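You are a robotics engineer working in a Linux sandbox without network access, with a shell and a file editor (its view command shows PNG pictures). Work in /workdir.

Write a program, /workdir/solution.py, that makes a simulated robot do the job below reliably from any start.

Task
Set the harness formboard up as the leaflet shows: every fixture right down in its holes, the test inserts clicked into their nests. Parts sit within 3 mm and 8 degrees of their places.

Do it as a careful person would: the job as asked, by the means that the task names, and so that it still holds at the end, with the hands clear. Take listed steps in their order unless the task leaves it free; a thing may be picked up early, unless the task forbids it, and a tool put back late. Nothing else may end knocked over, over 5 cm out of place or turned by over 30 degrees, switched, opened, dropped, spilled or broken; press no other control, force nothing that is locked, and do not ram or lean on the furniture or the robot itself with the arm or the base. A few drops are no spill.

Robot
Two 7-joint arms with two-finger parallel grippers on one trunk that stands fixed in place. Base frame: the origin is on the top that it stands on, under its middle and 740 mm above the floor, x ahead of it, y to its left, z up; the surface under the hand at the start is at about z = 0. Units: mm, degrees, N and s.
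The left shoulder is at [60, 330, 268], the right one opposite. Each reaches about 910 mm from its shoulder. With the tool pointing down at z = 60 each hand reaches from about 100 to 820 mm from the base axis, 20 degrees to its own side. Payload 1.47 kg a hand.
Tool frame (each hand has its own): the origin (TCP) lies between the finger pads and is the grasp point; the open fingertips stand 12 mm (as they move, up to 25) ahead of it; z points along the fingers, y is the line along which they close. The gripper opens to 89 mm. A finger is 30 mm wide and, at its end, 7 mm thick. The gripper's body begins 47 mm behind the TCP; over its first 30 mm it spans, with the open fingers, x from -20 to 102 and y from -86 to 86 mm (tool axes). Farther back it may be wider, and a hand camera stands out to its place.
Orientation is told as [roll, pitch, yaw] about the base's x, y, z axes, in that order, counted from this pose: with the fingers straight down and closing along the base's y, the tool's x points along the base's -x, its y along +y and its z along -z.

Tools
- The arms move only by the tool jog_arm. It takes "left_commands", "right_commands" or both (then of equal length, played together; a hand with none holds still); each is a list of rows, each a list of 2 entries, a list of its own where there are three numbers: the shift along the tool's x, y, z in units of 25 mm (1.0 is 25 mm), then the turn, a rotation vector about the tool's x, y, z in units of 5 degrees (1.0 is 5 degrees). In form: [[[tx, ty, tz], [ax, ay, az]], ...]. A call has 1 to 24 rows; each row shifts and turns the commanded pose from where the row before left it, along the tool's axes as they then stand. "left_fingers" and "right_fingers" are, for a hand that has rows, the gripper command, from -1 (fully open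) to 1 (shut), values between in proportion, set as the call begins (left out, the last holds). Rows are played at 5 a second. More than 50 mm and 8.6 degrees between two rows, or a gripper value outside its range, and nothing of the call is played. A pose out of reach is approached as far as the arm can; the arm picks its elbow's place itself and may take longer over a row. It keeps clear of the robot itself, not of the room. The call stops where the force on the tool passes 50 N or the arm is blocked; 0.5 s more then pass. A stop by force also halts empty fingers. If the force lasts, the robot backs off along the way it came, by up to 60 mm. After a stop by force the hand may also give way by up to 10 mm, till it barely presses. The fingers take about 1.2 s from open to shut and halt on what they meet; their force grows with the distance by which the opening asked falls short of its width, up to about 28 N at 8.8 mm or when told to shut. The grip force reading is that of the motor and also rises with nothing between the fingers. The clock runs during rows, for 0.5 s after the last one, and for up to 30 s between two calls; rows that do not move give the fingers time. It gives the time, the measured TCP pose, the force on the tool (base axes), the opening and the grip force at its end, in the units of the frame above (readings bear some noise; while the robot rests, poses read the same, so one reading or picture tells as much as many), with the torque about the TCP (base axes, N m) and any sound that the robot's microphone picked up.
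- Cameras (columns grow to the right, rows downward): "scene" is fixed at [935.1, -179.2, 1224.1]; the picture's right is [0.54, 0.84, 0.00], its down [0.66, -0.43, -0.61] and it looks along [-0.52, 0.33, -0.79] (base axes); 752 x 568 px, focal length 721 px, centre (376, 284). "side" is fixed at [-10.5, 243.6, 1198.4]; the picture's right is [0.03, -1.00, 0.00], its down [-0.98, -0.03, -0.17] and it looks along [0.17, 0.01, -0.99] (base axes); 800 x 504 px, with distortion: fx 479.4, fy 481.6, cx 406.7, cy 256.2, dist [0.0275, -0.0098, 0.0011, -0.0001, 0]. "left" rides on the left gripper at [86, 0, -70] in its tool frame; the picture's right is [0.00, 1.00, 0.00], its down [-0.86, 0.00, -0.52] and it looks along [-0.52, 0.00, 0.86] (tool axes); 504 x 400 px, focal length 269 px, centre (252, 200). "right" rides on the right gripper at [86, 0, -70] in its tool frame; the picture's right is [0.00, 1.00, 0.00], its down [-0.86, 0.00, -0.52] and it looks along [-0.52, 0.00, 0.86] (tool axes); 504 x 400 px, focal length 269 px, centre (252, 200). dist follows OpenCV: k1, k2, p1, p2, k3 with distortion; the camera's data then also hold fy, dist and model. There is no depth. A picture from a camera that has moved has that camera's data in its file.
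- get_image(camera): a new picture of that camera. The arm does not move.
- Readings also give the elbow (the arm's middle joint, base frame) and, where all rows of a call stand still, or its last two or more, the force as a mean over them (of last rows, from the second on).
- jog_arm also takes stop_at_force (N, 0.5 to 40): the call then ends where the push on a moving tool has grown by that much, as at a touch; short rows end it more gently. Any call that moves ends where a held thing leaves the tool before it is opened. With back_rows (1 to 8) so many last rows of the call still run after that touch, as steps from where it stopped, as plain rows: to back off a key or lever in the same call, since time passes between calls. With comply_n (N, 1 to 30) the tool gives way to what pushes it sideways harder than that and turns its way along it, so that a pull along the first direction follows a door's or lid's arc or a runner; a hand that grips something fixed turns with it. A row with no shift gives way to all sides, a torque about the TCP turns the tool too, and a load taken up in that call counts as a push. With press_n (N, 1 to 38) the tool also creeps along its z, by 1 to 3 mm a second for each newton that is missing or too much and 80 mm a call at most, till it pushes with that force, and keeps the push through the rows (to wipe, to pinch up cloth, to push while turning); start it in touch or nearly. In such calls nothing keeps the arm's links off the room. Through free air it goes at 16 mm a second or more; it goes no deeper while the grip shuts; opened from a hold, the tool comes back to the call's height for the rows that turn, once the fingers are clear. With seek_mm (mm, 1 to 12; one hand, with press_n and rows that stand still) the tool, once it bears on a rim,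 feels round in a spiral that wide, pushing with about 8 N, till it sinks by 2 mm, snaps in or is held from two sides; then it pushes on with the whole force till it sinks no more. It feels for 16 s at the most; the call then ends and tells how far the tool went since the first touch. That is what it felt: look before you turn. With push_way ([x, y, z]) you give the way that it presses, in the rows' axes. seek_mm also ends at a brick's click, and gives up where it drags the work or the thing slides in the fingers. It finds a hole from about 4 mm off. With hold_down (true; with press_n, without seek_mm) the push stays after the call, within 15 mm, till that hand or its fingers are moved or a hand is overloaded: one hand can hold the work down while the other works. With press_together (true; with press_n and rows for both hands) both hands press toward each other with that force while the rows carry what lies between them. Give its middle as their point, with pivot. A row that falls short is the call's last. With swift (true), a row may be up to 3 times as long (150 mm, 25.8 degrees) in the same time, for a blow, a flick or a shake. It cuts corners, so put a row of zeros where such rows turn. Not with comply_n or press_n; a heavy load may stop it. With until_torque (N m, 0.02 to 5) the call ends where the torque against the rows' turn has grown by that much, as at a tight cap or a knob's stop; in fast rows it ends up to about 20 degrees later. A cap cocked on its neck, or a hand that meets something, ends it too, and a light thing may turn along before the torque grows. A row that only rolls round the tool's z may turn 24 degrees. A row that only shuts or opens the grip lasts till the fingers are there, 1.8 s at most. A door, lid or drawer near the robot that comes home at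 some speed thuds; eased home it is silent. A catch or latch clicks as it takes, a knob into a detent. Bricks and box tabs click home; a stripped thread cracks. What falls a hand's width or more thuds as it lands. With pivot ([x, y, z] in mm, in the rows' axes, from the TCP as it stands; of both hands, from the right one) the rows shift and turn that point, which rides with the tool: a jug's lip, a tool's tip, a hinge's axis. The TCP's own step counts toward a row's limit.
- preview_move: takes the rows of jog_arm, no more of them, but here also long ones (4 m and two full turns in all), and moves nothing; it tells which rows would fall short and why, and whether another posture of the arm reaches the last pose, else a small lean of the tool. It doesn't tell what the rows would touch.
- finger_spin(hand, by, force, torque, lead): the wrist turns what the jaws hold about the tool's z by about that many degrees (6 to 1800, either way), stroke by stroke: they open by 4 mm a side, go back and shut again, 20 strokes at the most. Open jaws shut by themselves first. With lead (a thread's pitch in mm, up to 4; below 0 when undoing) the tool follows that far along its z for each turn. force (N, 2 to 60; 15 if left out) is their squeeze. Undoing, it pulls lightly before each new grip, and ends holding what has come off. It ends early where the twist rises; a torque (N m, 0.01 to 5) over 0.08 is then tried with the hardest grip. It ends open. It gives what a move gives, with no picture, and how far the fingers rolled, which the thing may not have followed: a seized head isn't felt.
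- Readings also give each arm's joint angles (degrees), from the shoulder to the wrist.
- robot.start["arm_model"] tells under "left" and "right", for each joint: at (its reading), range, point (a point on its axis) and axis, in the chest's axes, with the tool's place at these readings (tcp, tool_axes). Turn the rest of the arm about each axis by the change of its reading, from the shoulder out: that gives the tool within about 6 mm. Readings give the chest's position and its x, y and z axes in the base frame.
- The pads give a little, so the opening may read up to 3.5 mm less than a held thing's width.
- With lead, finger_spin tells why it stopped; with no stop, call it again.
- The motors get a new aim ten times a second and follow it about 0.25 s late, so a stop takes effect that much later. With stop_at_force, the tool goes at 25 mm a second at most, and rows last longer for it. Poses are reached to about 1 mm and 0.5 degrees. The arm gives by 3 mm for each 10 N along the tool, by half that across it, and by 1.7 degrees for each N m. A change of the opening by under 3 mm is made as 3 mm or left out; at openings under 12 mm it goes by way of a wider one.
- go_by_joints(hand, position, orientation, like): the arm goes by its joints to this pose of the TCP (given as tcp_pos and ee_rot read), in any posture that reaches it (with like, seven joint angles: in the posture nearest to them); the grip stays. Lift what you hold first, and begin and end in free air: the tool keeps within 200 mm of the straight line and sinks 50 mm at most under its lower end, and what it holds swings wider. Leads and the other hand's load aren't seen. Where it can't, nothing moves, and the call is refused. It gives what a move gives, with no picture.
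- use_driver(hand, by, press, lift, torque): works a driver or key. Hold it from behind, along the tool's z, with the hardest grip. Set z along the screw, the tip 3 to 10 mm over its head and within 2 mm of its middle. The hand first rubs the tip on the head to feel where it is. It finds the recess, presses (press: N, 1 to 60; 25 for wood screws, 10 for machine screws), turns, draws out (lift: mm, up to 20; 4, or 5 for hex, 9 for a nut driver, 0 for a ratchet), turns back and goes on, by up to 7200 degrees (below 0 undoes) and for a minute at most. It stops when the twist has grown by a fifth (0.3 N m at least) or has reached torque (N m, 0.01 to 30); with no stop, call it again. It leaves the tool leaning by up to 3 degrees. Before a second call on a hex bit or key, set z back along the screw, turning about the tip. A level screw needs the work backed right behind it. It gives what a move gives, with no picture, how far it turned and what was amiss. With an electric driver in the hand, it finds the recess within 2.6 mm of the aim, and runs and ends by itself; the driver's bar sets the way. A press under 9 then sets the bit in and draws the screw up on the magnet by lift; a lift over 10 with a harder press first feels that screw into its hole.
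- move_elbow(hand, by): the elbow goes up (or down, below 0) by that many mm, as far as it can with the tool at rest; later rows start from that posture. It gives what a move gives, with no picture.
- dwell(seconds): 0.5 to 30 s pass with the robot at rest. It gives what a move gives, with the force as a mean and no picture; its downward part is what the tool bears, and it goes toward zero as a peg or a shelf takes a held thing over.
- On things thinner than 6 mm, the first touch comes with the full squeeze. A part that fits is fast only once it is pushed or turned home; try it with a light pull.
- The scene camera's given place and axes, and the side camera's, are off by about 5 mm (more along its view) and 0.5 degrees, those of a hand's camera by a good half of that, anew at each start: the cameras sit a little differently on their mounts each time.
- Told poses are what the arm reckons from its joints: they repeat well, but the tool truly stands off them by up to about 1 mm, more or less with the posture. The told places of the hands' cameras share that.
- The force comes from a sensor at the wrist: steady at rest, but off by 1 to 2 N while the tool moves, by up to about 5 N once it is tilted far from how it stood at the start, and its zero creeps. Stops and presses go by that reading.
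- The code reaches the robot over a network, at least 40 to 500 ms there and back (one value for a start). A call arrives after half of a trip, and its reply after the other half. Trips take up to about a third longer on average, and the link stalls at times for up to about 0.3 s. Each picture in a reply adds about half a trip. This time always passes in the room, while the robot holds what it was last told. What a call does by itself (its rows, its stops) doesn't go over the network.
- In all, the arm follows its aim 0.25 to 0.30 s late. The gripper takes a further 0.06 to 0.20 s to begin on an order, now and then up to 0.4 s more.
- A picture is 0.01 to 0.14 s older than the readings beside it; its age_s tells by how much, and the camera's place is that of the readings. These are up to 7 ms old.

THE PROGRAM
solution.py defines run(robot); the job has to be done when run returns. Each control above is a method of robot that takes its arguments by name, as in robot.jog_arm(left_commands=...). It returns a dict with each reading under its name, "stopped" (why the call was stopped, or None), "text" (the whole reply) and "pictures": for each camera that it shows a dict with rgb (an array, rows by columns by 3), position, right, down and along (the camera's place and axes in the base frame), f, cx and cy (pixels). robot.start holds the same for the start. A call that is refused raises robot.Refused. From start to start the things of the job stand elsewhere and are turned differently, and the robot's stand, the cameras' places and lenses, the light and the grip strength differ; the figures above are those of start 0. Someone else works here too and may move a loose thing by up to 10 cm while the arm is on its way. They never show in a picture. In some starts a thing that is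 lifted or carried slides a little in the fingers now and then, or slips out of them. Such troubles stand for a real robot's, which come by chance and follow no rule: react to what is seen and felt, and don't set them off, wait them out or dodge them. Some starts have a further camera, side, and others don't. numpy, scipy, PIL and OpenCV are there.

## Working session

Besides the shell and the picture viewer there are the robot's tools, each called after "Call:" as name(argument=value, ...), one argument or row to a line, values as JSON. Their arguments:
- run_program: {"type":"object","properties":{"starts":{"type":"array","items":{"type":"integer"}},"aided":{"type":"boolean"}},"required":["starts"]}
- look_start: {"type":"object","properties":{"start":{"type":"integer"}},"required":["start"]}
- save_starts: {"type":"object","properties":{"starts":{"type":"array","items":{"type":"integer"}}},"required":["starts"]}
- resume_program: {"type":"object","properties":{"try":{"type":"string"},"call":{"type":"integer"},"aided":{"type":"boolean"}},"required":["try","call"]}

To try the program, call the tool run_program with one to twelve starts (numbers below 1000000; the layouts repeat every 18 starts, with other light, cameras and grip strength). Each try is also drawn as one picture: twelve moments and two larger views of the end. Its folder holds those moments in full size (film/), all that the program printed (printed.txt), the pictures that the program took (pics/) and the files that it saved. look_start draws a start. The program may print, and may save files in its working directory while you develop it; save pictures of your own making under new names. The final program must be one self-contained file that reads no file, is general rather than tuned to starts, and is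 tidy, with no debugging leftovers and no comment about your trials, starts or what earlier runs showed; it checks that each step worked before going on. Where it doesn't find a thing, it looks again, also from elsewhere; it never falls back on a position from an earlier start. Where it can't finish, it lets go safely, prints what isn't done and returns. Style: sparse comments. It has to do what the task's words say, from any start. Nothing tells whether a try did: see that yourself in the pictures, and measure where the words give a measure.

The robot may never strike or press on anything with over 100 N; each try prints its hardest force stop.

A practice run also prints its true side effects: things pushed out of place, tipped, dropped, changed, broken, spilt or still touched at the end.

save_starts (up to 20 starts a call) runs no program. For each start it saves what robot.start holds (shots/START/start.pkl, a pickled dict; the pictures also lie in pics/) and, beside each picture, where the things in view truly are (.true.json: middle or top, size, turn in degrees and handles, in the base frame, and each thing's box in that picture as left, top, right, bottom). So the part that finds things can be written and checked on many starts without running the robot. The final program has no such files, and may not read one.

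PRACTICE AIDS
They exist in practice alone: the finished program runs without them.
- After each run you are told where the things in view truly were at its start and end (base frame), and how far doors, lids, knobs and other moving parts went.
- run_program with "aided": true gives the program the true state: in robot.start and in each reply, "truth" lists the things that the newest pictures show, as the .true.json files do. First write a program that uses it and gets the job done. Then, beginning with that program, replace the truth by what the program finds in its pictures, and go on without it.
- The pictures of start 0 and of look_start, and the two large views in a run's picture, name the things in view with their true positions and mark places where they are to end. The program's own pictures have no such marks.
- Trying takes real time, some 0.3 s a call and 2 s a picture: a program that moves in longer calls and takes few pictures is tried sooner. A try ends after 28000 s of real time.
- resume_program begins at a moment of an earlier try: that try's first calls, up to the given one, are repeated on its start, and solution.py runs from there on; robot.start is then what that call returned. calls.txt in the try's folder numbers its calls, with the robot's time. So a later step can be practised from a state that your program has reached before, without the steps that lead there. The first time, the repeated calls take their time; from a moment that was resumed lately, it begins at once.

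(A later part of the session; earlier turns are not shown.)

```bash
cd /workdir; cat dev/src/k_job.py dev/src/z_run.py
```

```text
# ---------------------------------------------------------------- the job

PATIENCE = 4400.0


def held_prior(T, tool, slide, swing):
    """Between the pads a part can only slide and swing in their plane."""
    return T, tool[:3, :3], (slide, 0.6, slide, 0.8, swing, 0.8)


def nearest_likeness(shape, T, goal):
    """The pose that looks like the goal and is least turned from T."""
    if shape in (POST, SLEEVE):
        axis = goal[:3, 2] * (-1 if shape is SLEEVE and goal[:3, 2] @ T[:3, 2] < 0 else 1)
        return pose(goal[:3, 3], align(T[:3, 2], axis) @ T[:3, :3])
    return min(likenesses(shape, goal), key=lambda U: gap(T, U)[1])


def near_pose(shape, T, goal, distance, angle):
    return np.all(np.array(gap(T, nearest_likeness(shape, T, goal))) < (distance, angle))


class Job(Cell):
    """Takes the parts to their seats, one by one."""

    def __init__(self, robot):
        super().__init__(robot)
        self.lost, self.clicked = [], set()

    def seat(self, slot):
        _, place, turn = PLAN[slot]
        return self.board @ pose(place, rot(Z, turn))

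    def open_slots(self, kind):
        """A kind's empty seats; an insert's needs its nest and a sleeve's its post."""
        filled = {part.slot for part in self.parts}
        return [slot for slot, (name, _, _) in enumerate(PLAN)
                if name == kind and slot not in filled and (slot not in BEARERS or BEARERS[slot] in filled)]

    def unclicked(self):
        return [part for part in self.parts if part.shape is INSERT and part.slot not in {None, *self.clicked}]

    def source_site(self, part, grips=None):
        return Site(self, part.shape, likenesses(part.shape, part.T), self.things(part), grips)

    def seat_site(self, part, slot, grips=None):
        poses = likenesses(part.shape, self.seat(slot))
        entry = ENTRY[part.shape]._replace(highest=ENTRY[part.shape].highest + 1.2 * bool(grips))
        return Site(self, part.shape, poses, self.things(part), grips, entry=entry, plays=PLAYS[1:])

    def onward_site(self, part):
        slots = [slot for slot, (name, _, _) in enumerate(PLAN) if name == part.kind]
        return self.seat_site(part, (self.open_slots(part.kind) + slots)[0])

    def advance(self, kind):
        """Makes the next move for a kind: a part to its seat, or else to a better place, or another out of the way."""
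        if not self.loose(kind):
            self.survey([kind])
        slots, parts = self.open_slots(kind), self.loose(kind)
        if not parts:
            raise Trouble(f"no loose {kind} was found")
        for part, slot in itertools.product(parts, slots):
            if near_pose(part.shape, part.T, self.seat(slot), 2.8, 6):
                return self.confirm(part, slot, [])
        sources, seats = [self.source_site(part) for part in parts], [self.seat_site(parts[0], slot) for slot in slots]
        costs = np.array([[min(estimate(source, seat), 12) - 4 * min(part.fit, SURE) for seat in seats]
                          for part, source in zip(parts, sources)])
        i, j = min(zip(*linear_sum_assignment(costs)), key=lambda pair: costs[pair])
        part, source, slot = parts[i], sources[i], slots[j]
        seat = self.seat_site(part, slot)
        cost, stances = choose(source, seat)
        note("plan", kind, part.place, part.T[2, :3], "slot", slot, "cost", round(cost, 1))
        if cost > 9 and seat.usable.any() and self.move_aside(part, seat, cost):
            return None
        if not stances:
            return self.make_room(part, slot, choose(seat)[1] is None)
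        self.pick(part, stances[0])
        return self.put_in(stances[0].arm, slot)

    def move_aside(self, part, onward, limit=np.inf):
        """Puts a part down where it can be taken better; tells whether there was such a move."""
        source = self.source_site(part)
        if choose(source)[1] is None:
            source = self.source_site(part, source.skewed_grips())
        if estimate(source) > limit - 3 or not source.usable.any():
            return False
        for poses in stations(self, part, source.grips, source.best, onward)[:8]:
            cost, stances = choose(source, Site(self, part.shape, poses, self.things(part), source.grips, source.usable, ON_TOP))
            if cost < limit:
                note("station", poses[0][:3, 3], poses[0][2, :3], cost)
                self.pick(part, stances[0])
                self.put_down(stances[0].arm, poses)
                return True
        return False

    def make_room(self, part, slot, at_seat):
        """Moves a loose part that stands in the way of another."""
        spot = self.seat(slot)[:3, 3] if at_seat else part.place
        near = [p for p in self.parts if p is not part and p.slot is None and np.linalg.norm(p.place - spot) < 130]
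        for other in sorted(near, key=lambda p: np.linalg.norm(p.place - spot)):
            note("make room", other.kind, other.place)
            if self.move_aside(other, self.onward_site(other)):
                return
        if at_seat or part.fit < SURE or not self.nudge(part):
            self.doubts.append((part.kind, part.place))
            self.lose(part)
            raise Trouble(f"no way was found to move the {part.kind}")

    def nudge(self, part):
        """Pushes a part out of a tight place; tells whether there was a way to do so."""
        things = self.things(part)
        for arm, tool, stroke in pushes(self, part):
            way = way_down(arm, shifted(tool, stroke), 0, 0, things) and way_down(arm, tool, 0, 0, self.things())
            if way:
                note("nudge", part.kind, arm.hand, tool[:3, 3], tool[:3, 2], stroke)
                arm.open(0)
                arm.approach(Stance(arm, part.T, tool, 0, 0, *way))
                arm.setbacks.append((tool, 2))
                if arm.jog(shifted(tool, upward(tool) * 25), 5, stop_at_force=8) and arm.jog(tool, 3, stop_at_force=4):
                    arm.jog(shifted(tool, stroke), 3, stop_at_force=5)
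                    part.T = shifted(part.T, 0.9 * (arm.T - tool)[:3, 3])
                    arm.jog(shifted(arm.aim, -0.2 * stroke), 3, stop_at_force=5)
                arm.rise()
                self.views = []
                self.lose(part)
                return True
        return False

    def lose(self, part):
        self.parts.remove(part)
        self.lost.append(part)

    def pick(self, part, stance):
        arm, shape, opening = stance.arm, part.shape, stance.width + 2 * stance.play
        arm.open(opening)
        arm.approach(stance)
        view, things = arm.look(), self.things(part)
        view.slack = 0.3
        seen, fit = refine(shape, stance.part, [view], things, (stance.part, np.eye(3), (1.5, 1.5, 0.3, 0.5, 0.5, 2)))
        hidden = view.shows(apply(seen, shape.points), things).mean() < 0.4
        note("pick", part.kind, arm.hand, stance.width, stance.play, "tilt", round(angle_between(stance.tool[:3, 2], -Z)), "seen", seen[:3, 3] - stance.part[:3, 3], round(gap(seen, stance.part)[1], 1), fit, paint_share(part.kind, seen, [view], things), "hidden" * int(hidden))
        self.views = [view]
        if not hidden and (fit < 0.25 or gap(seen, stance.part)[0] > 3.5):
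            self.lose(part)
            raise Trouble(f"the {part.kind} is no longer where it was")
        seen = stance.part if hidden else seen
        tool = seen @ inv(stance.part) @ stance.tool
        up, self.views = upward(tool), []
        down = arm.jog(shifted(tool, up * 25), 5, stop_at_force=8) and arm.settle(shifted(tool, up * 12))
        down = down and (arm.jog(shifted(arm.aim, -up * 12), 3, stop_at_force=5) or gap(arm.T, tool)[0] < 2.5)
        if down:
            arm.open(0)
        note("  grasp", down, arm.T[:3, 3] - tool[:3, 3], arm.opening)
        if not down or not -3.5 < arm.opening - stance.width < 1.5:
            arm.open(opening)
            arm.setbacks.append((stance.tool, 2))
            self.doubts += [(part.kind, part.place)] * int(down)
            self.lose(part)
            raise Trouble(f"the {part.kind} was not gripped")
        G, closing = inv(arm.T) @ seen, stance.part[:3, :3].T @ stance.tool[:3, 1]
        G = pose(G[:3, 3] * [1, 0, 1], align(G[:3, :3] @ closing.round(), Y) @ G[:3, :3])
        arm.load, arm.width, height = (part, G), stance.width, arm.T[2, 3]
        for _ in range(2):
            arm.rise()
        if arm.T[2, 3] < height + 15 or not arm.holding:
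            arm.setbacks.append((stance.tool, 2))
            raise Trouble(f"the {part.kind} did not come up")

    def held_grip(self, arm):
        return Grips([inv(arm.load[1])], [arm.width], [0.0], [0])

    def carry_to(self, arm, site):
        """Brings the held part over a site; returns the stance there."""
        cost, stances = choose(site.only(arm))
        if cost > 14:
            raise Trouble(f"the {arm.load[0].kind} can't be put there as it is held")
        arm.approach(stances[0])
        if not arm.holding:
            raise Trouble(f"the {arm.load[0].kind} slipped out")
        return stances[0]

    def look_at_board(self, arm):
        """A picture, and the motion from the board as it is known to the board as that picture shows it."""
        view, known = arm.look(), arm.board
        view.slack = 0.01
        things = [(p.shape, arm.T @ arm.load[1] if arm.load and p is arm.load[0] else p.T) for p in self.parts]
        prior = (known, np.eye(3), (0.8, 0.8, 0.5, 0.05, 0.05, 0.15))
        local, fit = refine(BOARD, known, [view], things, prior, (4, 3, 2, 1.5, 1.5))
        note("  board", apply(local @ inv(known), arm.T[:3, 3]) - arm.T[:3, 3], fit)
        return view, (local if fit > 0.4 else known) @ inv(self.board)

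    def fit_load(self, arm, views):
        """The held part's pose and fit: near where it was gripped, and anywhere it may have slid or swung to."""
        part, G = arm.load
        tool, things, tips = arm.T, self.things(), pose(18 * Z)
        prior = held_prior(tool @ G, tool, *((0.5, 2), (2, 6))[len(views) - 1])
        T, fit = near = refine(part.shape, tool @ G, views, things, prior)
        poses = np.array([tool @ tips @ pose([x, 0, z], rot(Y, angle)) @ inv(tips) @ G
                          for x, z, angle in grid(range(-12, 13, 2), range(-12, 13, 2), range(-42, 43, 6))])
        for k in np.argsort(-search(part.shape, views, poses, np.zeros((1, 3)), 1.2, things)[:, 0])[:4]:
            U, other = refine(part.shape, poses[k], views, things, held_prior(poses[k], tool, 3, 8))
            if other > fit + 0.06:
                T, fit = U, other - 0.06
        note("  load", len(views), (inv(tool) @ T)[:3, 3] - G[:3, 3], rotvec((inv(tool) @ T)[:3, :3] @ G[:3, :3].T), fit)
        return near, (T, fit)

    def look_at_load(self, arm, view, doubtful=False):
        """Finds how the part sits in the hand; tells whether that is certain.

        The hand's own camera judges a swing poorly, so the other hand takes a look if there seems to be one."""
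        part, G = arm.load
        if not arm.holding:
            raise Trouble(f"the {part.kind} slipped out")
        (T, fit), (U, _) = self.fit_load(arm, [view])
        certain = fit > 0.4 and near_pose(part.shape, U, T, 2.5, 5) and not arm.regripped
        if doubtful or not certain or not near_pose(part.shape, U, arm.T @ G, 1.3, 2.5):
            side = self.look_at((arm.T @ G)[:3, 3], 210, 55, [view], arms=[arm.other])
            arm.other.park()
            self.views = []
            if side:
                side.T, side.slack = arm.board @ inv(arm.other.board) @ side.T, 0.7
                certain, (T, fit) = True, self.fit_load(arm, [view, side])[1]
                arm.width = arm.opening if arm.regripped else arm.width
        if certain and fit < 0.22:
            raise Trouble(f"the {part.kind} can't be made out in the hand")
        arm.load = part, inv(arm.T) @ T
        return certain

    def show_load(self, arm):
        """Takes the held part to where the other hand's camera can see it."""
        tools = np.array([pose([400, -40 * arm.kin.side, 200], rot(Z, yaw) @ arm.T[:3, :3]) for yaw in range(0, 360, 20)])
        q = arm.kin.postures(tools)[0]
        arm.rise()
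        arm.travel(q[(reach_costs(arm, tools, self.things()) + np.abs(q - arm.q).max(1) / 200).argmin()])
        self.look_at_load(arm, arm.look(), True)

    def put_in(self, arm, slot):
        part, stance = arm.load[0], None
        shape, entry, doubtful = part.shape, ENTRY[part.shape], part.fit < SURE
        for _ in range(5):
            stance = stance or self.carry_to(arm, self.seat_site(part, slot, self.held_grip(arm)))
            goal, before = nearest_likeness(shape, stance.part, self.seat(slot)), arm.load[1]
            over = shifted(arm.board @ inv(self.board) @ goal, Z * (entry.meets + 10)) @ inv(before)
            if not arm.jog(over, 5, stop_at_force=6):
                self.lost += [Part(kind, goal, 0) for kind in SHAPES if self.missing(kind, SURE) > 0]
                raise Trouble(f"the {part.kind} met something over its seat")
            view, correction = self.look_at_board(arm)
            if not self.look_at_load(arm, view, doubtful) and (doubtful or arm.regripped):
                self.show_load(arm)
            if gap(arm.T, over)[0] > 5 or not near_pose(shape, before, arm.load[1], 2.5, 5):
                arm.rise()
                stance, doubtful = None, False
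                continue
            self.heard, doubtful = [], True
            if self.lower_in(arm, nearest_likeness(shape, arm.T @ arm.load[1], correction @ goal)):
                self.let_go(arm, stance.play)
                self.clicked = self.clicked | {slot} if "snap" in self.heard else self.clicked - {slot}
                view, correction = self.look_at_board(arm)
                view.T = inv(correction) @ view.T
                return self.confirm(part, slot, [view])
            arm.jog(shifted(arm.aim, Z * (entry.meets + 8)), 4, stop_at_force=20)
            if not arm.holding:
                raise Trouble(f"the {part.kind} slipped out")
        arm.setbacks.append((arm.T, 3))
        raise Trouble(f"the {part.kind} did not go in")

    def lower_in(self, arm, goal):
        """Lowers the held part into its holes; tells whether it is seen to be in them."""
        part, G = arm.load
        tool, entry = goal @ inv(G), ENTRY[part.shape]
        rise = min(release_height(part.shape, goal, tool, arm.width, entry), entry.highest)
        arm.settle(shifted(tool, Z * (entry.meets + 2.5)))
        error = arm.T[:3, 3] - tool[:3, 3]
        arrived = arm.jog(shifted(arm.aim, Z * (rise - error[2])), 1.5, stop_at_force=3.5)
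        note("  lower", error, arrived, "height", arm.T[2, 3] - tool[2, 3], "rise", rise, arm.read("contact_force"))
        strayed, on_rim = False, not arrived and arm.T[2, 3] - tool[2, 3] > max(rise + 2, entry.meets - 4)
        if on_rim and arm.holding and not arm.regripped:
            arm.press(9, 2, seek_mm=4)
            note("  seek", arm.T[:3, 3] - tool[:3, 3])
            strayed = np.linalg.norm((arm.T - tool)[:2, 3]) > 1.8 or arm.T[2, 3] - tool[2, 3] > rise + 1.5
        if strayed or arm.regripped:
            if not self.look_at_load(arm, self.look_at_board(arm)[0], True):
                return False
        if not arm.holding:
            raise Trouble(f"the {part.kind} slipped out")
        T = arm.T @ arm.load[1]
        height = T[2, 3] - goal[2, 3]
        note("  in", T[:3, 3] - goal[:3, 3], gap(T, nearest_likeness(part.shape, T, goal))[1])
        return height < entry.meets - 3 and near_pose(part.shape, T, shifted(goal, Z * height), 3, 7)

    def let_go(self, arm, play):
        part, G = arm.load
        part.T, arm.load, self.views = arm.T @ G, None, []
        arm.open(arm.width + 2 * play)
        self.call("dwell", seconds=0.5)
        arm.rise()

    def sits(self, part, slot, views, height, tilt):
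        """Whether the pictures show the part in its seat, within that height and tilt."""
        # An insert stands proud until it has clicked, and the black sleeve looks nearer than it is.
        proud = {INSERT: slot not in self.clicked, SLEEVE: 1.2}.get(part.shape, 0)
        goal, things = shifted(self.seat(slot), Z * proud), self.things(part)
        fits = [refine(part.shape, T, views, things, (T, np.eye(3), (0.4, 0.4, 3, 2, 2, 1)))
                for T in (shifted(goal, Z * rise) for rise in (0, 4, 8, 12))]
        T, fit = max(fits, key=lambda found: found[1] - 0.01 * abs(found[0][2, 3] - goal[2, 3]))
        note("  sits", part.kind, len(views), T[:3, 3] - goal[:3, 3], angle_between(T[:3, 2], Z), fit)
        if part.shape is INSERT and (openness(goal, Z, views, things) or 1) < OPEN_END - 0.03:
            return False
        return fit > 0.3 and abs(T[2, 3] - goal[2, 3]) < height and angle_between(T[:3, 2], Z) < tilt

    def confirm(self, part, slot, views):
        """Takes the part as seated once pictures show it right down; one picture will do only if it leaves no doubt."""
        part.slot, place = None, self.seat(slot)[:3, 3]
        for _ in range(4):
            limits = (2.3, 5) if len(views) > 1 else (1.5, 3.5 * (part.shape is not INSERT))
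            if views and self.sits(part, slot, views, *limits):
                part.T, part.slot = self.seat(slot), slot
                return
            if len(views) < 3:
                views = views + list(filter(None, [self.look_at(place, 200, 38, views, part)]))
        self.lose(part)
        raise Trouble(f"the {part.kind} is not right down in its seat")

    def click(self, part):
        """Presses an insert home with the shut fingertips across its rim."""
        part.presses += 1
        tools = np.array([pose(apply(part.T, Z * 15), part.T[:3, :3] @ rot(Z, half + yaw) @ DOWN @ rot(X, lean))
                          @ pose([0, -7 * np.sign(lean), -tip_reach(0)])
                          for half, yaw, lean in grid((0, 180), (0, -20, 20), (0, -12, 12, -24, 24, -36, 36))])
        bias, things = (1 + tools[:, 2, 2]) * 15 + np.abs(tools[:, :3, 0] @ part.T[:3, 1]), self.things(part)
        options = [(cost + arm.parked, tool, arm) for arm in self.arms
                   for cost, tool in zip(reach_costs(arm, tools, things) + setback_costs(arm, tools) + bias, tools)]
        for cost, tool, arm in sorted(options, key=lambda option: option[0]):
            way = np.isfinite(cost) and way_down(arm, tool, 0, 0, things)
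            if way:
                break
        else:
            raise Trouble("the insert can't be reached to press it")
        arm.open(0)
        arm.approach(Stance(arm, part.T, tool, 0, 0, *way))
        arm.setbacks.append((tool, 1))
        view, correction = self.look_at_board(arm)
        tool, self.heard = correction @ tool, []
        if arm.jog(shifted(tool, Z * 15), 5, stop_at_force=5) and arm.settle(shifted(tool, Z * 6)):
            arm.jog(shifted(arm.aim, -Z * 10), 1, stop_at_force=3)
        touch = arm.T[2, 3] - tool[2, 3]
        for force in (20, 30, 38):
            if abs(touch) < 3.5 and "snap" not in self.heard:
                arm.press(force, 8)
                note("  press", force, touch, arm.T[:3, 3] - tool[:3, 3], arm.read("contact_force"))
        arm.rise()
        self.views = []
        if "snap" not in self.heard:
            self.confirm(part, part.slot, [])
            raise Trouble("the insert did not click")
        self.clicked.add(part.slot)

    def put_down(self, arm, poses):
        part = arm.load[0]
        stance = self.carry_to(arm, Site(self, part.shape, poses, self.things(part), self.held_grip(arm), entry=ON_TOP))
        arm.jog(shifted(stance.tool, Z * 20), 5, stop_at_force=5)
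        self.look_at_load(arm, self.look_at_board(arm)[0], part.fit < SURE)
        tool = stance.part @ inv(arm.load[1])
        if gap(tool, stance.tool)[1] > 8:
            raise Trouble(f"the {part.kind} has swung in the hand")
        arm.jog(shifted(tool, Z * 5), 3, stop_at_force=5)
        arm.jog(shifted(tool, -Z * 1.5), 0.7, stop_at_force=2)
        note("  down", arm.T[:3, 3] - tool[:3, 3], arm.read("contact_force"))
        self.let_go(arm, stance.play)
        self.lose(part)

    def set_aside(self, arm):
        """Gets rid of a held part: at a free place if it can, else straight down where it is."""
        part, fetch = arm.load[0], np.full((2, 2, 1), np.inf)
        fetch[self.arms.index(arm), 0] = 0
        onward = self.onward_site(part)
        for attempt in range(4):
            if not arm.holding:
                return
            part.T = arm.T @ arm.load[1]
            options = stations(self, part, self.held_grip(arm), fetch, onward)
            try:
                if options:
                    return self.put_down(arm, options[min(attempt, len(options) - 1)])
            except Trouble as trouble:
                print("Trouble:", trouble)
                arm.rise()
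        if arm.holding:
            arm.jog(shifted(arm.aim, -Z * arm.aim[2, 3]), 4, stop_at_force=3)
            self.let_go(arm, PLAYS[0])
            self.lose(part)

    def free_hands(self):
        for arm in self.arms:
            if arm.load:
                self.call("dwell", seconds=2)
            arm.rise()
            if arm.holding:
                self.set_aside(arm)
            if arm.load:
                part, G = arm.load
                part.T, arm.load = arm.T @ G, None
                self.lose(part)

    def find_lost(self):
        """Looks for strayed parts, first where they were last known to be."""
        while self.lost:
            part = self.lost.pop()
            found = self.inspect(part.kind, part.place, 22) if part.place[2] < 70 else None
            if found and found.fit > SURE and not any(map(found.overlaps, self.parts)):
                self.parts.append(found)
            else:
                self.survey([part.kind], part.place)

    def prepare(self):
        self.find_furniture()
        for arm in self.arms[::-1]:
            self.calibrate(arm)
        self.board = pose(blend(*(arm.board for arm in self.arms), 0.5)[:3, 3] * [1, 1, 0],
                          rot(Z, np.mean([rotvec(arm.board[:3, :3])[2] for arm in self.arms])))
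        self.racks = [self.board @ pose([0, y, 0]) for y in (-365, 365)]
        self.survey(SHAPES)

    def fill(self, kind):
        """Works on one kind until its seats are filled, or until too much has gone wrong."""
        end = min(self.readings["t"] + PATIENCE / 4, PATIENCE)
        for _ in range(8 + 6 * len(self.open_slots(kind))):
            if self.readings["t"] > end:
                return
            try:
                self.free_hands()
                self.find_lost()
                proud = [part for part in self.unclicked() if part.kind == kind and part.presses < 3]
                if proud:
                    self.click(proud[0])
                elif self.open_slots(kind):
                    self.advance(kind)
                else:
                    return
            except (Trouble, ValueError, cv2.error) as trouble:
                print("Trouble:", trouble)

    def check(self):
        """Looks at the seated parts once more, but for those under another; tells whether all of them still sit."""
        self.views, seated = [], [part for part in self.parts if part.slot is not None]
        for y in (-170, -60, 60, 170):
            self.look_at(apply(self.board, [0, y, BOARD_TOP]), 250, 30, self.views[-1:])
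        for part in sorted(seated, key=lambda part: -part.slot):
            try:
                if not any(BEARERS.get(other.slot) == part.slot for other in self.parts):
                    self.confirm(part, part.slot, self.showing(part.place, 320, part)[:2])
            except Trouble as trouble:
                print("Trouble:", trouble)
        return not self.lost

    def undone(self):
        done = {part.slot for part in self.parts if part not in self.unclicked()}
        return [name for slot, (name, _, _) in enumerate(PLAN) if slot not in done]

    def do(self):
        self.prepare()
        for _ in range(3):
            for kind in SHAPES:
                self.fill(kind)
            self.free_hands()
            if self.readings["t"] > PATIENCE or self.check() and not self.undone():
                return

    def withdraw(self):
        self.free_hands()
        for arm in self.arms:
            arm.park()


def run(robot):
    job = Job(robot)
    for step in (job.do, job.withdraw):
        try:
            step()
        except Trouble as trouble:
            print("Trouble:", trouble)
    print("Not done:", ", ".join(job.undone())) if job.undone() else print("All parts are seated.")
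```

```bash
cd /workdir; cat dev/debug.py; cat dev/t20.py dev/t21.py; tail -15 runs/022_start56/log.txt | cut -c1-220; tail -5 runs/022_start56/calls.txt | cut -c1-250; ls -la --time-style=full-iso runs/022_start56
```

```text
# ---- development only
import pickle, time, traceback
_state = {"cell": None, "calls": 0, "pics": 0, "t0": time.time()}


import builtins, sys
_print = builtins.print


def print(*things, **options):
    if options:
        return _print(*things, **options)
    note("TROUBLE" if things[0] == "Trouble:" else "PRINT", *things[things[0] == "Trouble:":])
    if sys.exc_info()[0] not in (None, Trouble):
        note(traceback.format_exc())
    if things[0] != "Trouble:":
        _print(*things)


def note(*things):
    cell = _state["cell"]
    t = cell.readings.get("t", 0) if cell else 0
    with open("log.txt", "a") as f, np.printoptions(suppress=True, linewidth=200):
        print(f"[c{_state['calls']} p{_state['pics']} t{t:.0f} w{time.time() - _state['t0']:.0f}]",
              *(np.round(t, 2) if isinstance(t, np.ndarray) else round(float(t), 2) if isinstance(t, (float, np.floating)) else t for t in things), file=f)


class _Spy:
    def __init__(self, robot):
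        self._robot = robot

    def __getattr__(self, name):
        item = getattr(self._robot, name)
        if name in ("start", "Refused"):
            return item

        def wrapped(**arguments):
            _state["calls"] += name != "preview_move"
            _state["pics"] += name == "get_image"
            try:
                reply = item(**arguments)
            except self._robot.Refused as e:
                note("   REFUSED", name, str(e)[:200], {k: np.round(v, 0).tolist() if not isinstance(v, str) else v for k, v in arguments.items() if "commands" not in k})
                raise
            extra = {k: str(v)[:230] for k, v in reply.items() if not k.startswith(("left_", "right_", "chest", "stopped in")) and "joints allow" not in k and k not in ("t", "taken", "text", "stopped", "heard", "pictures")}
            if extra and "preview" not in name or "short" in str(extra):
                note("   +", name, extra)
            if reply.get("stopped") and "as much as was asked" not in reply["stopped"] and "it sank" not in reply["stopped"] or reply.get("heard"):
                note("   *", name, "stopped:", str(reply.get("stopped"))[:150], "heard:", reply.get("heard"))
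            return reply
        return wrapped


_look = Arm.look


def _logged_look(self):
    view = _look(self)
    names = {id(globals()[n]): n for n in ("FINGER", "MAST", "COLUMN", "LEAFLET")}
    cell = self.cell
    record = dict(n=_state["pics"], call=_state["calls"], hand=self.hand, T=view.T, f=view.f, centre=view.centre, slack=view.slack, gain=view.gain, spheres=view.spheres,
                  blockers=[(names[id(s)], T) for s, T in view.blockers], tool=self.T, opening=self.opening, q=self.q, board=cell.board, armboard=self.board,
                  leaflet=cell.leaflet, racks=cell.racks, load=self.load and (self.load[0].kind, self.load[1]),
                  parts=[(p.kind, p.T, p.slot, p.fit) for p in cell.parts])
    with open("views.pkl", "ab") as f:
        pickle.dump(record, f)
    return view


Arm.look = _logged_look
_init = Cell.__init__


def _logged_init(self, robot):
    _state["cell"] = None
    if "left" not in robot.start.get("pictures", {}):
        robot.start["pictures"] = {hand: robot.get_image(camera=hand)["pictures"][hand] for hand in HANDS}
        open("resumed.txt", "w").write("1")
    _init(self, _Spy(robot))
    _state["cell"] = self


Cell.__init__ = _logged_init
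exec(open('/workdir/dev/dl.py').read()); exec(open('/workdir/dev/fake.py').read())
def cell_at(n,r):
    c=Job(Fake(n)); c.board,c.leaflet,c.headroom=r['board'],r['leaflet'],105.
    c.racks=[c.board@pose([0,y,0]) for y in (-365,365)]
    c.parts=[Part(k,T,f) for k,T,s,f in r['parts']]
    for p,(k,T,s,f) in zip(c.parts,r['parts']): p.slot=s
    for a in c.arms: setq(c,a,a.parking); a.board=c.board
    return c
def setq(c,a,q):
    c.readings.update(c.robot.put(a.hand,a.kin.forward(np.array(q,float))[0][0],q)); a.aim=a.T
# offline planning dry run from the state after a run's first survey: python dev/t21.py 021_start47 ...
exec(open('/workdir/dev/t20.py').read())
src=open('/workdir/dev/t16.py').read(); exec(src[src.index('def dry'):src.index("if __name__")])
for run in sys.argv[1:]:
    n=int(run.split('start')[1]); R=records(run,999,90)
    r=next(r for r in R if len(r['parts'])==16)
    c=cell_at(n%18,r); t0=time.time(); print('start',n,'layout',n%18)
    def nudge(part): print('   NUDGE',part.kind); arm,t,s=pushes(c,part)[0]; part.T=shifted(part.T,0.9*s); return True
    c.nudge=nudge; dry(c); print('  left',[p.kind for p in c.parts if p.slot is None],'time',round(time.time()-t0),flush=True)
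[c515 p77 t976 w1467]   load 1 [ 0.38 -0.29  0.36] [-0.69 -0.35  0.01] 0.64
[c520 p77 t983 w1475]   lower [-0.41 -0.18 14.55] True height 0.85 rise 0.5 [ 1.4 -0.2  1.6]
[c520 p77 t983 w1475]   in [ 0.56 -0.4   0.84] 0.1
[c526 p78 t990 w1482]   board [0.08 0.2  0.02] 0.88
[c526 p78 t990 w1482]   sits post 1 [-0.23 -0.24 -0.06] 1.22 0.68
[c526 p78 t990 w1486] plan post [268.11 356.34  20.8 ] [0.08 0.76 0.65] slot 7 cost 2.3
[c539 p79 t1016 w1509] pick post right 10 6.0 tilt 20 seen [0.29 0.24 0.07] 0.0 0.57 0.8 
[c546 p79 t1027 w1517]   grasp True [ 0.28 -0.51  0.24] 9.6
[c553 p80 t1038 w1530]   board [-0.29 -0.33 -0.04] 0.8
[c553 p80 t1038 w1531]   load 1 [ 0.43 -0.43  0.61] [-0.41 -1.55  0.24] 0.6
[c555 p80 t1041 w1535]   lower [-0.34 -0.08 14.75] False height 4.15 rise 0.5 [ 1.4  1.2 -0.3]
[c555 p80 t1041 w1535]   in [-0.23  0.49  4.09] 0.21
[c561 p81 t1048 w1542]   board [-0.44 -0.03 -0.12] 0.85
[c561 p81 t1048 w1542]   sits post 1 [0.02 0.04 0.3 ] 0.98 0.61
[c561 p81 t1048 w1579] plan sleeve [ 471.53 -183.46   13.13] [-0. -0.  1.] slot 8 cost 1.1
583 1047.9 s get_image
584 1076.2 s jog_arm
585 1079.5 s go_by_joints
586 1081.3 s go_by_joints
587 1083.2 s go_by_joints
total 2408
drwxr-xr-x  4 agent agent    4096 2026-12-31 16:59:04.010215866 +0000 .
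drwxr-xr-x 72 agent agent    4096 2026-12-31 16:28:14.830137871 +0000 ..
-rw-r--r--  1 agent agent   12804 1970-01-01 00:00:00.000000000 +0000 calls.txt
drwxr-xr-x  2 agent agent    4096 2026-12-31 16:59:01.102215744 +0000 film
-rw-r--r--  1 agent agent 1583392 1970-01-01 00:00:00.000000000 +0000 film.png
-rw-r--r--  1 agent agent    9869 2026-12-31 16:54:37.482204624 +0000 log.txt
drwxr-xr-x  2 agent agent    4096 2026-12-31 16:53:59.974819963 +0000 pics
-rw-r--r--  1 agent agent       0 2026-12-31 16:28:15.360615150 +0000 printed.txt
-rw-r--r--  1 agent agent  113320 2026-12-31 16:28:14.850137872 +0000 solution.py
-rw-r--r--  1 agent agent  713254 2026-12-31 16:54:00.194203052 +0000 views.pkl
```

```bash
cd /workdir; cat dev/dl.py dev/fake.py dev/t16.py
```

```text
import pickle,glob,json,time,sys
for _f in sorted(glob.glob('/workdir/dev/src/[a-y]_*.py')): exec(compile(open(_f).read(),_f,'exec'))
def note(*t): print(*(np.round(x,2) if isinstance(x,np.ndarray) else x for x in t),flush=True)
np.set_printoptions(suppress=True,precision=2,linewidth=170)
def told(c): return pose(c['position'],Rotation.from_matrix(np.c_[c['right'],c['down'],c['along']]).as_matrix())
def tool(d,h): return pose(d[h+'_tcp_pos'],Rotation.from_euler('xyz',d[h+'_ee_rot'],degrees=True).as_matrix()@DOWN)
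def overlay(view,items,size=140,S=3,centre=None,flip=False):
    c=view.project(items[0][1][:3,3] if centre is None else centre); o=np.round(c-size/2).astype(int)
    im=cv2.warpAffine(view.rgb[...,::-1].copy(),np.array([[S,0,(-o[0]+.5)*S-.5],[0,S,(-o[1]+.5)*S-.5]],float),(int(size*S),int(size*S)),flags=cv2.INTER_CUBIC)
    for sh,T in items:
        for u in view.edges(sh,T)[1]:
            x,y=np.round((u-o+.5)*S-.5).astype(int); cv2.circle(im,(int(x),int(y)),1,(255,0,255),-1)
    return im
def sheet(ims,cols,name='dev/v/a.png'):
    ims=list(ims)
    while len(ims)%cols: ims.append(np.zeros_like(ims[0]))
    cv2.imwrite('/workdir/'+name,np.vstack([np.hstack(ims[i:i+cols]) for i in range(0,len(ims),cols)]))
def picfile(f):
    c=json.load(open(f[:-4]+'.json')); c=c.get('camera',c) if isinstance(c.get('camera'),dict) else c
    c['rgb']=cv2.imread(f)[...,::-1].copy(); return c
def draw(view,items,S=1.0,others=()):
    im=cv2.resize(view.rgb[...,::-1],None,fx=S,fy=S,interpolation=cv2.INTER_CUBIC)
    for sh,T in items:
        for u in view.edges(sh,T,others)[1]:
            x,y=np.round((u+.5)*S-.5).astype(int); cv2.circle(im,(int(x),int(y)),1 if S>1.3 else 0,(255,0,255),-1)
    return im
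def undump(d):
    v=View(dict(rgb=d['rgb'],f=d['f'],cx=d['centre'][0]+.5,cy=d['centre'][1]+.5),d['T'],[(globals()[n],T) for n,T in d['blockers']],d['spheres'],d['slack'],d.get('gain',1.0)); return v
def data(n):
    return pickle.load(open(sorted(glob.glob(f'/workdir/runs/*_start{n}/data.pkl'))[-1],'rb'))
def kind_of(t):
    n=t['name']; return next(k for k in SHAPES if all(w in n for w in k.split()))
def furn(d): return [(BOARD,d['board']),*((RACK,d['board']@pose([0,y,0])) for y in (-365,365))]
STARTS=(0,1,2,4,5,7,9,10,13,16)
def records(run,first=0,last=260):
    """(record, View) for each hand picture of a run folder."""
    out=[]; f=open(f'/workdir/runs/{run}/views.pkl','rb')
    files=sorted((x for h in HANDS for x in glob.glob(f'/workdir/runs/{run}/pics/*_{h}.png') if '/000_' not in x),key=lambda x:int(x.split('/')[-1].split('_')[0]))
    if glob.glob(f'/workdir/runs/{run}/resumed.txt'): files=files[2:]
    while True:
        try: r=pickle.load(f)
        except EOFError: break
        fs=files[len(out):len(out)+1]; assert not fs or r['hand'] in fs[0]
        if r['n']>last: break
        fs=fs if r['n']>=first else []
        r['rgb']=cv2.imread(fs[0])[...,::-1].copy() if fs else None
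        r['view']=undump(r) if fs else None
        out.append(r)
    return out
def rec_things(r,but=None):
    th=[(BOARD,r['board']),*((RACK,T) for T in r['racks']),(LEAFLET,r['leaflet'])]
    return th+[(SHAPES[k],T) for k,T,s,f in r['parts'] if but is None or np.linalg.norm(T[:3,3]-but)>12]
# kinematic stand-in for the robot: no pictures, no contacts
class Fake:
    class Refused(Exception): pass
    def __init__(s,n):
        s.start=pickle.load(open(f'/workdir/shots/{n}/start.pkl','rb')); s.o={k:v for k,v in s.start.items() if k!='pictures'}
        ch=pose(s.o['chest position'],np.array(s.o['chest axes']).T); s.K={h:Kinematics(s.o['arm_model'][h],ch) for h in HANDS}; s.n=0
    def put(s,h,T,like):
        q,ok=s.K[h].solve(T[None],np.array([like],float),margin=1)
        if not ok[0]: print('fake: unreachable',h,T[:3,3])
        T=s.K[h].forward(q)[0][0]; s.n+=1
        s.o.update({h+'_joint angles':q[0].tolist(),h+'_tcp_pos':T[:3,3].tolist(),h+'_ee_rot':Rotation.from_matrix(T[:3,:3]@DOWN).as_euler('xyz',degrees=True).tolist(),'stopped':None})
        return dict(s.o)
    def go_by_joints(s,hand,position,orientation,like): return s.put(hand,pose(position,Rotation.from_euler('xyz',orientation,degrees=True).as_matrix()@DOWN),like)
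    def jog_arm(s,**k):
        h='left' if 'left_commands' in k else 'right'; T=tool(s.o,h)
        if h+'_fingers' in k: s.o[h+'_width']=(1-k[h+'_fingers'])*44.4
        for t,a in k[h+'_commands']: T=T@pose(np.array(t)*25,rot(np.array(a)*5))
        return s.put(h,T,s.o[h+'_joint angles'])
    def dwell(s,seconds): return dict(s.o)
    def get_image(s,camera): return {'pictures':s.start['pictures']}
import sys; argv=sys.argv[1:]; sys.argv=sys.argv[:1]
exec(open('/tmp/t11.py').read().replace('Cell(Fake','Job(Fake'))
def dry(c):
    """plan all moves without moving"""
    def pick(part,st):
        print('     pick',st.arm.hand,st.width,st.play,'tilt',round(angle_between(st.tool[:3,2],-Z)),'own',st.arm.margins(st.arm.kin.postures(st.tool[None])[0],np.vstack([PALM,finger_spheres(st.width+2*st.play)]),[])[1].round()) if c.verbose else None
        st.arm.load=(part,inv(st.tool)@st.part); st.arm.width=st.width
    def put_in(arm,slot):
        part=arm.load[0]; arm.load=None; part.T,part.slot=c.seat(slot),slot
    def put_down(arm,poses):
        part=arm.load[0]; cost,st=choose(Site(c,part.shape,poses,c.things(part),c.held_grip(arm),entry=ON_TOP).only(arm)); part.T=st[0].part; arm.load=None
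    c.pick,c.put_in,c.put_down=pick,put_in,put_down
    def nt(*t):
        c.verbose=t[0]!='plan' or t[-1]>3.9
        if c.verbose: print('  ',*(np.round(x,1) if isinstance(x,(np.ndarray,float)) else x for x in t))
    globals()['note']=nt
    for kind in SHAPES:
        for _ in range(8):
            if not c.open_slots(kind) or not c.loose(kind): break
            try: c.advance(kind)
            except Trouble as t: print('   TROUBLE',t)
if __name__=='__main__':
  for n in map(int,argv):
    c=setup(n); t0=time.time(); print('start',n); dry(c); print('  time',round(time.time()-t0))
```

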